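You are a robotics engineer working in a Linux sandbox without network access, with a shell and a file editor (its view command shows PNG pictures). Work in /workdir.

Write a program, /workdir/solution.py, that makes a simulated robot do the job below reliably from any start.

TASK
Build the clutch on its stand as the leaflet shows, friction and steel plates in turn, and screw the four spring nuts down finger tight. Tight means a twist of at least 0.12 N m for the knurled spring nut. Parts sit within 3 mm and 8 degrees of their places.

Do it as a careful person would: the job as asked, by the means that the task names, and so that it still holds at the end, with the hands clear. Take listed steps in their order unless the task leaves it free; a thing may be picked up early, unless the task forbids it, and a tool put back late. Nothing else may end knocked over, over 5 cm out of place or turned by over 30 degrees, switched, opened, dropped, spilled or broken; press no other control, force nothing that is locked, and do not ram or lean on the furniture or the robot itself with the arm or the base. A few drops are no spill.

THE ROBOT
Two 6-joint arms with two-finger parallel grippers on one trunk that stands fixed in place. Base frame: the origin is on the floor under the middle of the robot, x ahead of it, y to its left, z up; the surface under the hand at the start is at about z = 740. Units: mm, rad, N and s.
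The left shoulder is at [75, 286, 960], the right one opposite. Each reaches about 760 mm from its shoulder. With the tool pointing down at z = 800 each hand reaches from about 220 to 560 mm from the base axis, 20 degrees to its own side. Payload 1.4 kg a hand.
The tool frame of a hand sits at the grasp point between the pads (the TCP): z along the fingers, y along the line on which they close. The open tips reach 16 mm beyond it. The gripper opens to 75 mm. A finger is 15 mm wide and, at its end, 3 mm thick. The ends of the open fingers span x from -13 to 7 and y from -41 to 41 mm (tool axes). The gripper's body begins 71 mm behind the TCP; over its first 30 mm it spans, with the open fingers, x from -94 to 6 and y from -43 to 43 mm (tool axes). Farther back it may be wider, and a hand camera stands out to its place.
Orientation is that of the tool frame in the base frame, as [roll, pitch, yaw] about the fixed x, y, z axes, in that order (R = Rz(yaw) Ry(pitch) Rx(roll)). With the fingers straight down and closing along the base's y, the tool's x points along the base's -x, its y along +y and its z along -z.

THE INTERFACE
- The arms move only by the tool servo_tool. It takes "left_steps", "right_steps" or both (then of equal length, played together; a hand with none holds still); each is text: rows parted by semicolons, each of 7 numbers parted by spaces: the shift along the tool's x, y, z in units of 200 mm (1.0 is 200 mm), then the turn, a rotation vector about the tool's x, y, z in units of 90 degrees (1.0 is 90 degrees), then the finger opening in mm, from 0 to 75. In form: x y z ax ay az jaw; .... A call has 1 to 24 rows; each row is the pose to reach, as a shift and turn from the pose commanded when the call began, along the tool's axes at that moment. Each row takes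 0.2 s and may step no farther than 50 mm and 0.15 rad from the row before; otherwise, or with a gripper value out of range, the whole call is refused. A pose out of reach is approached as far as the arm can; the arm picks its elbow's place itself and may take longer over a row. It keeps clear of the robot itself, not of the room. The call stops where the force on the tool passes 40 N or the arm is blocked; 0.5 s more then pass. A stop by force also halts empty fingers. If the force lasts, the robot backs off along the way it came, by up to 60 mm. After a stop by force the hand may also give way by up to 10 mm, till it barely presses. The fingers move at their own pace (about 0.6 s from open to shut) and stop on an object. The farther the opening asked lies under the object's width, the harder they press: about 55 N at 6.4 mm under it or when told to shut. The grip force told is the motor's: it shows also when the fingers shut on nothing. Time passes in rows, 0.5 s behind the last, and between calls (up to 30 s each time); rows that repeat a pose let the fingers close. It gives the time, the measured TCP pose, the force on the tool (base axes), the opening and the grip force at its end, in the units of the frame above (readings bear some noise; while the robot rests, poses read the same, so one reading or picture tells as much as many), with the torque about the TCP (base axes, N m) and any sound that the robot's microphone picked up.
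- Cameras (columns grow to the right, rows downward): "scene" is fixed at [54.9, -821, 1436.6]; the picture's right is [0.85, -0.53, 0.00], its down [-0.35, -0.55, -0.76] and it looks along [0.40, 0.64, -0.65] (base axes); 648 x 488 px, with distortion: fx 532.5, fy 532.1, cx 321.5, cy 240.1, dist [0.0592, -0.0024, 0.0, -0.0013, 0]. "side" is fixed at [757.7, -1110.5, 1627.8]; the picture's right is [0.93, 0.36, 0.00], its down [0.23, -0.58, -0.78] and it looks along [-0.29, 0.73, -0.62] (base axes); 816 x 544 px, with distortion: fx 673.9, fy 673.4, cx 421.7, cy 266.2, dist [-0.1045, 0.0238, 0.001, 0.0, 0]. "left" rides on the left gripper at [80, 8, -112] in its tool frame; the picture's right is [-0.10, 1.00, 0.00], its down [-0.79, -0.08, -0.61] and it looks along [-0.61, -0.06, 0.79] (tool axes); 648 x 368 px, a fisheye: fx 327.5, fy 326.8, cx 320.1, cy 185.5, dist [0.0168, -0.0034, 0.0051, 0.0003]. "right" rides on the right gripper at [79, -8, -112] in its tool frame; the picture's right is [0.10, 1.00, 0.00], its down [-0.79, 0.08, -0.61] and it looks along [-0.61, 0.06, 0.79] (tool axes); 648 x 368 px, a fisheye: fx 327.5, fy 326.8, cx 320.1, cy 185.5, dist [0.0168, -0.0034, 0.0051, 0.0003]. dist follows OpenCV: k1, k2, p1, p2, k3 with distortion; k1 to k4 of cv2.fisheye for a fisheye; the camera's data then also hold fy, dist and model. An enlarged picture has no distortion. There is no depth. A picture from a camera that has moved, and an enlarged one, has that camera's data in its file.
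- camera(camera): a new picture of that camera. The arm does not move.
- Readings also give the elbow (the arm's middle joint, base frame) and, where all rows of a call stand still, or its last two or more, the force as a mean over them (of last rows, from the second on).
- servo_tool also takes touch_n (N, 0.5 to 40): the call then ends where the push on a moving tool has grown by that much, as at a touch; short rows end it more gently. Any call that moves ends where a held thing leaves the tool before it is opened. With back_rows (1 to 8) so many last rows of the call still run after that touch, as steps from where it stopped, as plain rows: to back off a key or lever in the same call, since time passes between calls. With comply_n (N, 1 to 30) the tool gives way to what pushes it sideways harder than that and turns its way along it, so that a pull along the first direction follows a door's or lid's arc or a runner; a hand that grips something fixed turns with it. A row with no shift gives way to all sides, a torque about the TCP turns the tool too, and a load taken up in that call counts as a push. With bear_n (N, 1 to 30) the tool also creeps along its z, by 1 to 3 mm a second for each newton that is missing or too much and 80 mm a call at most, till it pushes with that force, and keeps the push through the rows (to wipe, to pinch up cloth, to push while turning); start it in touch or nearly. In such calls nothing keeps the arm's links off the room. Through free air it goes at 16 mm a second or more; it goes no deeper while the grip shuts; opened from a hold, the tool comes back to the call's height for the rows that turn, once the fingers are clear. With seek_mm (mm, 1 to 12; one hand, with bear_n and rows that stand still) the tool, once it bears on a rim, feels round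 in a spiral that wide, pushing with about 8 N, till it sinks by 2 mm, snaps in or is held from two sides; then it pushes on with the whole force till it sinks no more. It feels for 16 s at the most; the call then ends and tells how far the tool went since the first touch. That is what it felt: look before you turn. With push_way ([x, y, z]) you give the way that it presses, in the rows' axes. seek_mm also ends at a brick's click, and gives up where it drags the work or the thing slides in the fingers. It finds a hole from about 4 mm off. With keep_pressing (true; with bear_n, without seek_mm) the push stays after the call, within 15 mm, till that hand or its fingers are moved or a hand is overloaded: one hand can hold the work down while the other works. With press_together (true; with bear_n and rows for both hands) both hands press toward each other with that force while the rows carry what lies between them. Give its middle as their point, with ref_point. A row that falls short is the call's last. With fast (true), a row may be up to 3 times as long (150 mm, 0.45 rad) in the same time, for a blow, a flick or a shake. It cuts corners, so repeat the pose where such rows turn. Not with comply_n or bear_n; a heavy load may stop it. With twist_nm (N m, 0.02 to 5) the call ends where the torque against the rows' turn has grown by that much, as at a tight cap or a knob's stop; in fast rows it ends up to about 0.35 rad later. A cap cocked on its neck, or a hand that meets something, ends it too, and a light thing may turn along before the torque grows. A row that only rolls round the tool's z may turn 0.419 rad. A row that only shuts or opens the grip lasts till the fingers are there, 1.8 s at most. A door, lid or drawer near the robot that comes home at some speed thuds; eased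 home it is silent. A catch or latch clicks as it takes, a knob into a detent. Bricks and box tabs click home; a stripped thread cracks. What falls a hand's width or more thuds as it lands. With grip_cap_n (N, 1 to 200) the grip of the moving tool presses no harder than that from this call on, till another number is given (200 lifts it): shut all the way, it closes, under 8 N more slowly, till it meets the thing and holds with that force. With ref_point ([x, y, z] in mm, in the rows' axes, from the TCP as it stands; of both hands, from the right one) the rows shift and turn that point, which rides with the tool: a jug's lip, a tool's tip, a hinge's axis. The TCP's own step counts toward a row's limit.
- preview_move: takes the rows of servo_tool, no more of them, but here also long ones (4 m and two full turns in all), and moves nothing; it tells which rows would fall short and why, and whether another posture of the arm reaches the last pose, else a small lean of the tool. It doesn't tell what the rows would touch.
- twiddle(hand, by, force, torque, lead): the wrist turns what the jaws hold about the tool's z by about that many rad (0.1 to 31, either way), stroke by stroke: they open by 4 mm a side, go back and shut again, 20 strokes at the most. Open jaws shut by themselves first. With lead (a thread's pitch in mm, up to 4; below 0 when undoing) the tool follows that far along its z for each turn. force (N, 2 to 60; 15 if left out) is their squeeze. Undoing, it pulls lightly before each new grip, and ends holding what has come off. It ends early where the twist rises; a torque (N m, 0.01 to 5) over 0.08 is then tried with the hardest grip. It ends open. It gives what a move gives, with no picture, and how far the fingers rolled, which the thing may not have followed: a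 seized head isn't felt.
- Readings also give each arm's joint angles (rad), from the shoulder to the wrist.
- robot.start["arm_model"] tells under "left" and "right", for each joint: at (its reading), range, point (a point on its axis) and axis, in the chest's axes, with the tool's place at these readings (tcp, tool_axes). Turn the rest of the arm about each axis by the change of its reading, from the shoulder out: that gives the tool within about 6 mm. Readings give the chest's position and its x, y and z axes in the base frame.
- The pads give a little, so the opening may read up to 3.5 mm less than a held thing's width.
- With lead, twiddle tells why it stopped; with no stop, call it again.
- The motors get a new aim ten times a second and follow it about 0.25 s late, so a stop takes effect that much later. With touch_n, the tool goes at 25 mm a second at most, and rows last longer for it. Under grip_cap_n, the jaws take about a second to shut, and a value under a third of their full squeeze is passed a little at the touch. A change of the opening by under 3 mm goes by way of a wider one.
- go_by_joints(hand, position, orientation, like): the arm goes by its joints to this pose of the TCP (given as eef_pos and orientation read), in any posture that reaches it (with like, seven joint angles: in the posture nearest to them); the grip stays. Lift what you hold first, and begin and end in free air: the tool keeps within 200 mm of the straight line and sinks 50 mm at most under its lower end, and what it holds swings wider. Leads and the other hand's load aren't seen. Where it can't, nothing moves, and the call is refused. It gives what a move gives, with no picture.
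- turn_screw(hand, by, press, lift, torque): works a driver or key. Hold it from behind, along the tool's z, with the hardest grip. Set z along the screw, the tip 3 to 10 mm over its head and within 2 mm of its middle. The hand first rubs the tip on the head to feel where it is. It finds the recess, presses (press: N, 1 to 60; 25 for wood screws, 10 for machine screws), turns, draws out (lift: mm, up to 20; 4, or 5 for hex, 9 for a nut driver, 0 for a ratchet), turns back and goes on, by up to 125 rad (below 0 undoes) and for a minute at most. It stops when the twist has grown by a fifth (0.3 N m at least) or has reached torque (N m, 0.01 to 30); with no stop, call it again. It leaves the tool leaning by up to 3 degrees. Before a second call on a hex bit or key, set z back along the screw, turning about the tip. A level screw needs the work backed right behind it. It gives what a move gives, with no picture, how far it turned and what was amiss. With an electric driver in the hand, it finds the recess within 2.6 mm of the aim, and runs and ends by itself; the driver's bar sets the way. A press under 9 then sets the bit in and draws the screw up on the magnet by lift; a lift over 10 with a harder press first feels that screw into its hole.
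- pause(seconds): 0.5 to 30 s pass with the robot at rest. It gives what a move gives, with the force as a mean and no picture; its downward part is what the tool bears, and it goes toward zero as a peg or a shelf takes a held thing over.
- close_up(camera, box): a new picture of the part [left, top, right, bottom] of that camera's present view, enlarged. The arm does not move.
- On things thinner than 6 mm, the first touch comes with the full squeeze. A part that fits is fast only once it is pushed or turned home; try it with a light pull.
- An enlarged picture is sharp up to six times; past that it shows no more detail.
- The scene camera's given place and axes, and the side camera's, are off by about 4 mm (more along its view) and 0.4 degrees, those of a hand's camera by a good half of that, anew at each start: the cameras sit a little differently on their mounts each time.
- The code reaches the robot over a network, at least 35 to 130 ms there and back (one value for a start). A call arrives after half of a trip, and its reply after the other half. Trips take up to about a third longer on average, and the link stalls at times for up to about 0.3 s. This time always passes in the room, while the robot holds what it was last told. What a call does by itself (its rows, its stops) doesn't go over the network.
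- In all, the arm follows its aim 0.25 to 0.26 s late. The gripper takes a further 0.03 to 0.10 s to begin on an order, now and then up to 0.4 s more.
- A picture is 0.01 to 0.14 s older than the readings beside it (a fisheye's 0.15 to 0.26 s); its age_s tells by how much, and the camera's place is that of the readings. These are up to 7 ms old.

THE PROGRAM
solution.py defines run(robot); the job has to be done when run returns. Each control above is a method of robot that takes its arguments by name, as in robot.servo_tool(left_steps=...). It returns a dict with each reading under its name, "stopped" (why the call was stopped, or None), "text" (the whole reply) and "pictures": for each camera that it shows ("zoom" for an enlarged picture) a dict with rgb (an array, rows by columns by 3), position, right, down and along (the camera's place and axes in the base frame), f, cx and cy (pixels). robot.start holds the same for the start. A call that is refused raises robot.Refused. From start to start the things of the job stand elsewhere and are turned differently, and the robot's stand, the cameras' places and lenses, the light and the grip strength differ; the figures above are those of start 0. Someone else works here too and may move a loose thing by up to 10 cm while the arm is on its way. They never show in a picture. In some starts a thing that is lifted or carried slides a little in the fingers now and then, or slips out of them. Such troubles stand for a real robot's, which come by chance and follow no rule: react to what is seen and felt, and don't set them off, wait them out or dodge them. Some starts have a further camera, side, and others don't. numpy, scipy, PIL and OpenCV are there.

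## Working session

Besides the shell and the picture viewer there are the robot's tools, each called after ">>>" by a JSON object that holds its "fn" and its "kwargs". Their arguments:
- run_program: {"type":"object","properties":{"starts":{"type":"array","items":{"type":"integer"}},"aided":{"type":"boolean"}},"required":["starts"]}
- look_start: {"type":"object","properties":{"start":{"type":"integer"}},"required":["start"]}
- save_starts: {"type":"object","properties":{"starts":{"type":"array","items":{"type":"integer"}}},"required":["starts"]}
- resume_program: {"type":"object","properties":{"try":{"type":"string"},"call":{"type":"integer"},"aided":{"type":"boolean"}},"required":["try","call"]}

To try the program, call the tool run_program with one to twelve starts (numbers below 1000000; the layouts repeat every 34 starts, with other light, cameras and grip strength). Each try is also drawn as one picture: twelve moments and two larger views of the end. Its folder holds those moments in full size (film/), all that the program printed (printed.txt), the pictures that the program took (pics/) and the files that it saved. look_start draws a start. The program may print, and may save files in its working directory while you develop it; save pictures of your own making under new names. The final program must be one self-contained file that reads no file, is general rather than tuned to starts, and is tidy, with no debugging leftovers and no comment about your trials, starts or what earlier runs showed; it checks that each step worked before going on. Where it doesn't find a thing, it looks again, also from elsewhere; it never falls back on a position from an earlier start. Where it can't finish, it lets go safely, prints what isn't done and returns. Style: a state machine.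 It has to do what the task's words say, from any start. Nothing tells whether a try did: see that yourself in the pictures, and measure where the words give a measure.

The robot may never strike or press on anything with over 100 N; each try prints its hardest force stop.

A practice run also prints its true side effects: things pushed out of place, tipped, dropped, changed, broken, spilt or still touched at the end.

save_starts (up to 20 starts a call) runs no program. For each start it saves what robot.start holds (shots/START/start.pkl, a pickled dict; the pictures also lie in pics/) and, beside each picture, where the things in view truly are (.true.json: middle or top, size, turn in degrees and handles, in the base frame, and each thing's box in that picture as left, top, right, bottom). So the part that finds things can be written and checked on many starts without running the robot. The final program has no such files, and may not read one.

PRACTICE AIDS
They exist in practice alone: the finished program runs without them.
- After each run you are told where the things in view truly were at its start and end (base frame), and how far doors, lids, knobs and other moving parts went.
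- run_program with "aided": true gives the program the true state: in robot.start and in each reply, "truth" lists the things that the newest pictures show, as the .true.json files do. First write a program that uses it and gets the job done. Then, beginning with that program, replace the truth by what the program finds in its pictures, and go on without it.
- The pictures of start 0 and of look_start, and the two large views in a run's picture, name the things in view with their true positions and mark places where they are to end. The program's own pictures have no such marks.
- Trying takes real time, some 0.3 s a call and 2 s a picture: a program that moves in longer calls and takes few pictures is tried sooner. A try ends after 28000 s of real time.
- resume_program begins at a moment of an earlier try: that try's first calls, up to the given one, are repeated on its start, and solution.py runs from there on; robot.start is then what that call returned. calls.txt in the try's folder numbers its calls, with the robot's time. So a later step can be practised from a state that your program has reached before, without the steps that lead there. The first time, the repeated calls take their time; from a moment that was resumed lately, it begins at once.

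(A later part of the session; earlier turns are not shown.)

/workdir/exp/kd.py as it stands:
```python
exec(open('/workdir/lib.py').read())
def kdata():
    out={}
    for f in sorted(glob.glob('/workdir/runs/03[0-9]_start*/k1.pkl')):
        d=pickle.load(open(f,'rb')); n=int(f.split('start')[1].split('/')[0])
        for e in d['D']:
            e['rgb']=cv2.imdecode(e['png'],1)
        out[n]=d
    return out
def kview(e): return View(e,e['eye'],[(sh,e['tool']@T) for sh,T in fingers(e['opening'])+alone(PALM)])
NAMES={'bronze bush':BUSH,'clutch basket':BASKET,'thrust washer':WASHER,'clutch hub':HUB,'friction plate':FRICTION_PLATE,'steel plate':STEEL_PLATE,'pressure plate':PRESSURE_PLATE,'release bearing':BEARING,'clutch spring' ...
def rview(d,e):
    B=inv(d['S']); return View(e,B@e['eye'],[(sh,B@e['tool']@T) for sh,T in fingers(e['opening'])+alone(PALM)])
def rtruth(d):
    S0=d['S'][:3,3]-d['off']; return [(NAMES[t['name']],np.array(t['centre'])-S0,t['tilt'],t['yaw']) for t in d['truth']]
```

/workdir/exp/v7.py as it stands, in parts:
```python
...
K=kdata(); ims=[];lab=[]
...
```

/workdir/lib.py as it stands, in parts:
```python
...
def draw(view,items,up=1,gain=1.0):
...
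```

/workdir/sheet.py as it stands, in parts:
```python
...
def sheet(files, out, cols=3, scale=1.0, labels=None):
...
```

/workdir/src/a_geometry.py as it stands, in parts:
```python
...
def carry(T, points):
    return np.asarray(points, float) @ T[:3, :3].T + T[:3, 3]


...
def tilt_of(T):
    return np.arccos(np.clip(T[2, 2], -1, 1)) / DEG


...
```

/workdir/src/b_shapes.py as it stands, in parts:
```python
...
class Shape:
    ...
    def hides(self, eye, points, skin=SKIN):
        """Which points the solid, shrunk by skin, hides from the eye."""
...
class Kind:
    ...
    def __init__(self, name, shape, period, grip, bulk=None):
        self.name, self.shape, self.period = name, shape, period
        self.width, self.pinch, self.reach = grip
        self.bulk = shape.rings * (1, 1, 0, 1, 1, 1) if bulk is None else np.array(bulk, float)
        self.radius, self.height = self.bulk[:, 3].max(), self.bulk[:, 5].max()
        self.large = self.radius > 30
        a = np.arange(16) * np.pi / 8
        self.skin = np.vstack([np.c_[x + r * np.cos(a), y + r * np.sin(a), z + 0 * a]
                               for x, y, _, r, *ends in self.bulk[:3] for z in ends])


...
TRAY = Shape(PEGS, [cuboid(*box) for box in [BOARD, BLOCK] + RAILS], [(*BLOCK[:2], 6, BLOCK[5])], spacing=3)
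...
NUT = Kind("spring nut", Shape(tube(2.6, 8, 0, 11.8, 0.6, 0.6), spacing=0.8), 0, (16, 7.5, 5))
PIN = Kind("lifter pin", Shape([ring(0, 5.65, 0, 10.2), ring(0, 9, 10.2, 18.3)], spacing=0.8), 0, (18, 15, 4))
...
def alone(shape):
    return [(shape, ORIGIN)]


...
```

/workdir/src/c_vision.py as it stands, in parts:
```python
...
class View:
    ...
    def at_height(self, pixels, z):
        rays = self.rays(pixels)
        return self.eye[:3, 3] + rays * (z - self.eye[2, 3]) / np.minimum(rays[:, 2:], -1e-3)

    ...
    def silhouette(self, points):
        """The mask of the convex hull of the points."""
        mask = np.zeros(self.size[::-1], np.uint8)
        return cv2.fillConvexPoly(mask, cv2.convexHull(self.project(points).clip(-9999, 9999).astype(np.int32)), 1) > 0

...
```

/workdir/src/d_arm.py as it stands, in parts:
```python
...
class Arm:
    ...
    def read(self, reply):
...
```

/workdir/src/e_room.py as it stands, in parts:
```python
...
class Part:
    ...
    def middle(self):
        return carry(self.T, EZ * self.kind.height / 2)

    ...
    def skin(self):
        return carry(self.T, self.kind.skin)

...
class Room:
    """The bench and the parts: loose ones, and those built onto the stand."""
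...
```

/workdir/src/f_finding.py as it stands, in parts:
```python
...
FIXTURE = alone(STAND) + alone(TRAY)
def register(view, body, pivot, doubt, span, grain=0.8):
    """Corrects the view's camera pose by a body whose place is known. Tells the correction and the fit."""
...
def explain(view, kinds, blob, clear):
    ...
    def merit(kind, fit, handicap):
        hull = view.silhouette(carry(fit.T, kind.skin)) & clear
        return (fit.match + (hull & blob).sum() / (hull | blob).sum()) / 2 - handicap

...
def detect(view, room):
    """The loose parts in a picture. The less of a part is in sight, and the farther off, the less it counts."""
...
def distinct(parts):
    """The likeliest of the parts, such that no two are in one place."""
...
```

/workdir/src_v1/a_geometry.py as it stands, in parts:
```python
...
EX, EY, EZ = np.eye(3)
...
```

```bash
cd /workdir; python3 - <<'E'
p='src/f_finding.py'; s=open(p).read()
s=s.replace('''        hull = view.silhouette(carry(fit.T, kind.skin)) & clear
''','''        skin = carry(fit.T, kind.skin)
        hidden = TRAY.hides(view.eye[:3, 3], skin + 2 * EZ)
        hull = view.silhouette(skin if hidden.all() else skin[~hidden]) & clear
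''')
open(p,'w').write(s)
p='src/b_shapes.py'; s=open(p).read()
s=s.replace("for x, y, _, r, *ends in self.bulk[:3] for z in ends])","for x, y, _, r, *ends in self.bulk[:3] for z in np.linspace(*ends, 2 if self.large else 5)])")
open(p,'w').write(s)
E
cat > exp/v10.py <<'E'
exec(open('/workdir/exp/kd.py').read())
exec(open('/workdir/exp/v7.py').read().split('for n in map')[0].split('\n',1)[1])
for n in map(int,sys.argv[2:]):
    d=K[n]; room=Room(); TR=rtruth(d); t0=time.time()
    for k,e in enumerate(d['D']):
        if e['tag']!='close': continue
        v=rview(d,e); c=v.at_height([[324,324]],-16)[0]; C,f=register(v,FIXTURE,c,[8,8,3,.5,.5,1],20,1)
        P=distinct(detect(v,room)); t=e['t']; tc=np.array(t['centre'])-(d['S'][:3,3]-d['off']); 
        p=min(P,key=lambda p:norm((p.middle-tc)[:2])) if P else None
        tl=lambda x:min(x,180-x) if p.kind is not PIN else x
        bad=p is None or p.kind is not NAMES[t['name']] or abs(tl(tilt_of(p.T))-tl(t['tilt']))>8 or abs(p.middle[2]-tc[2])>2.5
        extra=[(q.kind.name,round(q.match,2),round(tilt_of(q.T))) for q in P if q is not p]
        if bad or extra: print(n,k,'BAD' if bad else 'ok ',t['name'],t['tilt'],'reg %.2f %d'%(f.match,f.count),p and (p.kind.name,round(p.match,2),round(tilt_of(p.T)),(p.middle-tc).round(1).tolist()),extra)
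        if bad or any(q.kind in(NUT,PIN) for q in P if q is not p) or t['tilt']>5: ims.append(draw(v,[(alone(q.kind.shape),q.T) for q in P]+[(FIXTURE,ORIGIN)])[140:500,140:500]); lab.append('%d.%d'%(n,k))
    print('   t',(time.time()-t0)/8)
sheet(ims,sys.argv[1],5,1,lab)
E
(python3 exp/v10.py v/a.png 2 3 4 5 7 > v/a.txt & python3 exp/v10.py v/b.png 8 13 17 29 31 > v/b.txt; wait); cat v/a.txt v/b.txt | sed 's/np.float64//g'
```

```text
2 10 ok  clutch spring 0 reg 0.39 77 ('spring', (0.61), 0, [3.3, -0.1, -1.2]) [('release bearing', (0.33), 35)]
2 12 ok  bronze bush 0 reg 0.25 102 ('bush', (0.66), 0, [0.1, -0.7, 0.9]) [('spring', (0.73), 0), ('spring nut', (0.57), 0)]
2 13 ok  clutch spring 0 reg 0.32 167 ('spring', (0.69), 0, [-0.8, 0.2, -0.7]) [('bush', (0.49), 0), ('lifter pin', (0.31), 76)]
2 14 ok  clutch spring 0 reg 0.32 127 ('spring', (0.72), 0, [0.4, -0.2, -0.9]) [('spring', (0.69), 0), ('bush', (0.63), 0)]
   t 0.6548440158367157
3 14 ok  thrust washer 0 reg 0.56 72 ('thrust washer', (0.72), 0, [-1.4, 2.3, 0.4]) [('spring nut', (0.62), 0)]
3 15 ok  clutch spring 0 reg 0.56 94 ('spring', (0.77), 1, [-1.9, 0.9, 2.5]) [('spring', (0.73), 1)]
3 16 ok  clutch spring 0 reg 0.57 91 ('spring', (0.72), 1, [-2.0, 2.0, 0.2]) [('spring', (0.77), 1), ('spring', (0.73), 1)]
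3 17 ok  clutch spring 0 reg 0.54 96 ('spring', (0.74), 1, [-1.7, 5.5, 0.2]) [('spring', (0.72), 1)]
   t 0.62138831615448
4 12 ok  clutch spring 0 reg 0.36 168 ('spring', (0.7), 0, [-0.8, 0.1, -0.7]) [('spring nut', (0.56), 0), ('lifter pin', (0.34), 0)]
4 13 ok  clutch spring 0 reg 0.35 150 ('spring', (0.67), 0, [0.5, 0.0, -0.5]) [('spring nut', (0.65), 0)]
4 14 ok  release bearing 0 reg 0.43 87 ('release bearing', (0.56), 0, [0.5, 0.2, -0.2]) [('spring nut', (0.68), 0)]
4 15 ok  thrust washer 0 reg 0.57 77 ('thrust washer', (0.75), 0, [-1.3, 2.4, 1.0]) [('spring nut', (0.63), 89)]
4 16 ok  clutch spring 0 reg 0.44 88 ('spring', (0.67), 1, [-2.2, 2.4, 0.6]) [('spring nut', (0.6), 91), ('thrust washer', (0.3), 35)]
4 17 ok  clutch spring 0 reg 0.33 84 ('spring', (0.69), 1, [-1.6, 3.6, 1.1]) [('spring nut', (0.56), 90)]
   t 0.553351640701294
   t 0.3691500723361969
7 13 ok  clutch spring 90 reg 0.21 86 ('spring', (0.53), 91, [-2.0, 2.8, 0.4]) [('spring', (0.67), 1)]
7 14 ok  clutch spring 0 reg 0.24 87 ('spring', (0.68), 1, [-0.8, 4.5, -0.3]) [('spring', (0.54), 90)]
7 16 ok  thrust washer 0 reg 0.43 70 ('thrust washer', (0.68), 0, [-1.2, 4.6, 0.1]) [('spring', (0.37), 0), ('spring', (0.35), 90)]
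7 17 ok  bronze bush 0 reg 0.25 99 ('bush', (0.56), 1, [-2.4, 5.3, 1.2]) [('spring nut', (0.52), 0)]
   t 0.5838623046875
8 11 ok  clutch spring 0 reg 0.32 24 ('spring', (0.66), 0, [2.1, 1.0, -0.7]) [('spring nut', (0.71), 0), ('spring nut', (0.59), 0)]
8 12 ok  clutch spring 0 reg 0.47 149 ('spring', (0.75), 1, [-1.9, -0.6, 0.5]) [('spring nut', (0.68), 0)]
8 13 ok  release bearing 0 reg 0.35 77 ('release bearing', (0.61), 0, [0.0, -0.3, -0.5]) [('spring', (0.68), 0), ('spring', (0.64), 0)]
8 14 ok  clutch spring 0 reg 0.32 100 ('spring', (0.66), 0, [-0.0, 0.5, -0.2]) [('spring nut', (0.68), 0), ('spring', (0.67), 0)]
8 15 ok  clutch spring 0 reg 0.35 107 ('spring', (0.67), 0, [0.2, -0.3, -0.5]) [('spring', (0.7), 0), ('release bearing', (0.61), 0), ('spring nut', (0.6), 0)]
   t 0.6658501029014587
13 10 ok  clutch spring 0 reg 0.34 14 ('spring', (0.74), 1, [-30.4, 9.5, -0.2]) [('spring nut', (0.68), 0), ('spring nut', (0.59), 0), ('lifter pin', (0.28), 76)]
13 12 ok  clutch spring 0 reg 0.42 168 ('spring', (0.73), 0, [-1.3, -0.1, 1.3]) [('spring nut', (0.7), 0), ('spring', (0.63), 0)]
   t 0.5927183330059052
17 10 ok  release bearing 43 reg 0.44 90 ('release bearing', (0.5), 39, [-2.2, -0.5, -0.8]) [('spring nut', (0.51), 0)]
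17 14 ok  lifter pin 0 reg 0.43 125 ('lifter pin', (0.69), 0, [-1.2, 0.0, 0.1]) [('spring', (0.48), 0)]
   t 0.5763364732265472
29 11 ok  clutch spring 0 reg 0.39 105 ('spring', (0.7), 1, [-1.1, -2.0, 0.8]) [('lifter pin', (0.6), 180)]
29 12 ok  lifter pin 180 reg 0.40 122 ('lifter pin', (0.58), 180, [-0.3, 0.2, -0.8]) [('spring', (0.7), 0), ('spring', (0.51), 91)]
29 13 ok  clutch spring 90 reg 0.34 135 ('spring', (0.56), 90, [-1.6, -1.0, 2.2]) [('lifter pin', (0.35), 180)]
29 16 ok  clutch spring 0 reg 0.36 86 ('spring', (0.69), 0, [1.5, -0.6, -0.9]) [('spring nut', (0.65), 0), ('lifter pin', (0.41), 0)]
   t 0.6312843859195709
31 10 ok  clutch spring 0 reg 0.53 38 ('spring', (0.69), 0, [1.3, -3.0, -0.5]) [('spring nut', (0.65), 0)]
31 11 ok  clutch spring 0 reg 0.27 100 ('spring', (0.7), 0, [0.5, 0.6, -0.6]) [('lifter pin', (0.69), 0)]
31 12 ok  clutch spring 0 reg 0.61 67 ('spring', (0.63), 0, [1.6, 1.1, 0.3]) [('bush', (0.57), 90)]
31 13 ok  lifter pin 0 reg 0.26 74 ('lifter pin', (0.66), 1, [0.7, 1.1, -0.9]) [('spring', (0.65), 1)]
31 14 ok  thrust washer 0 reg 0.51 72 ('thrust washer', (0.7), 0, [-1.1, 3.0, 0.6]) [('release bearing', (0.47), 0)]
31 15 ok  clutch spring 0 reg 0.34 23 ('spring', (0.67), 0, [0.6, 0.5, -0.4]) [('thrust washer', (0.71), 0), ('lifter pin', (0.41), 0)]
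31 16 ok  release bearing 0 reg 0.54 95 ('release bearing', (0.63), 0, [-1.4, 1.5, 0.2]) [('thrust washer', (0.71), 1)]
31 17 ok  bronze bush 90 reg 0.47 55 ('bush', (0.56), 90, [-0.2, 4.9, 1.7]) [('spring', (0.59), 0)]
   t 0.6552536487579346
```

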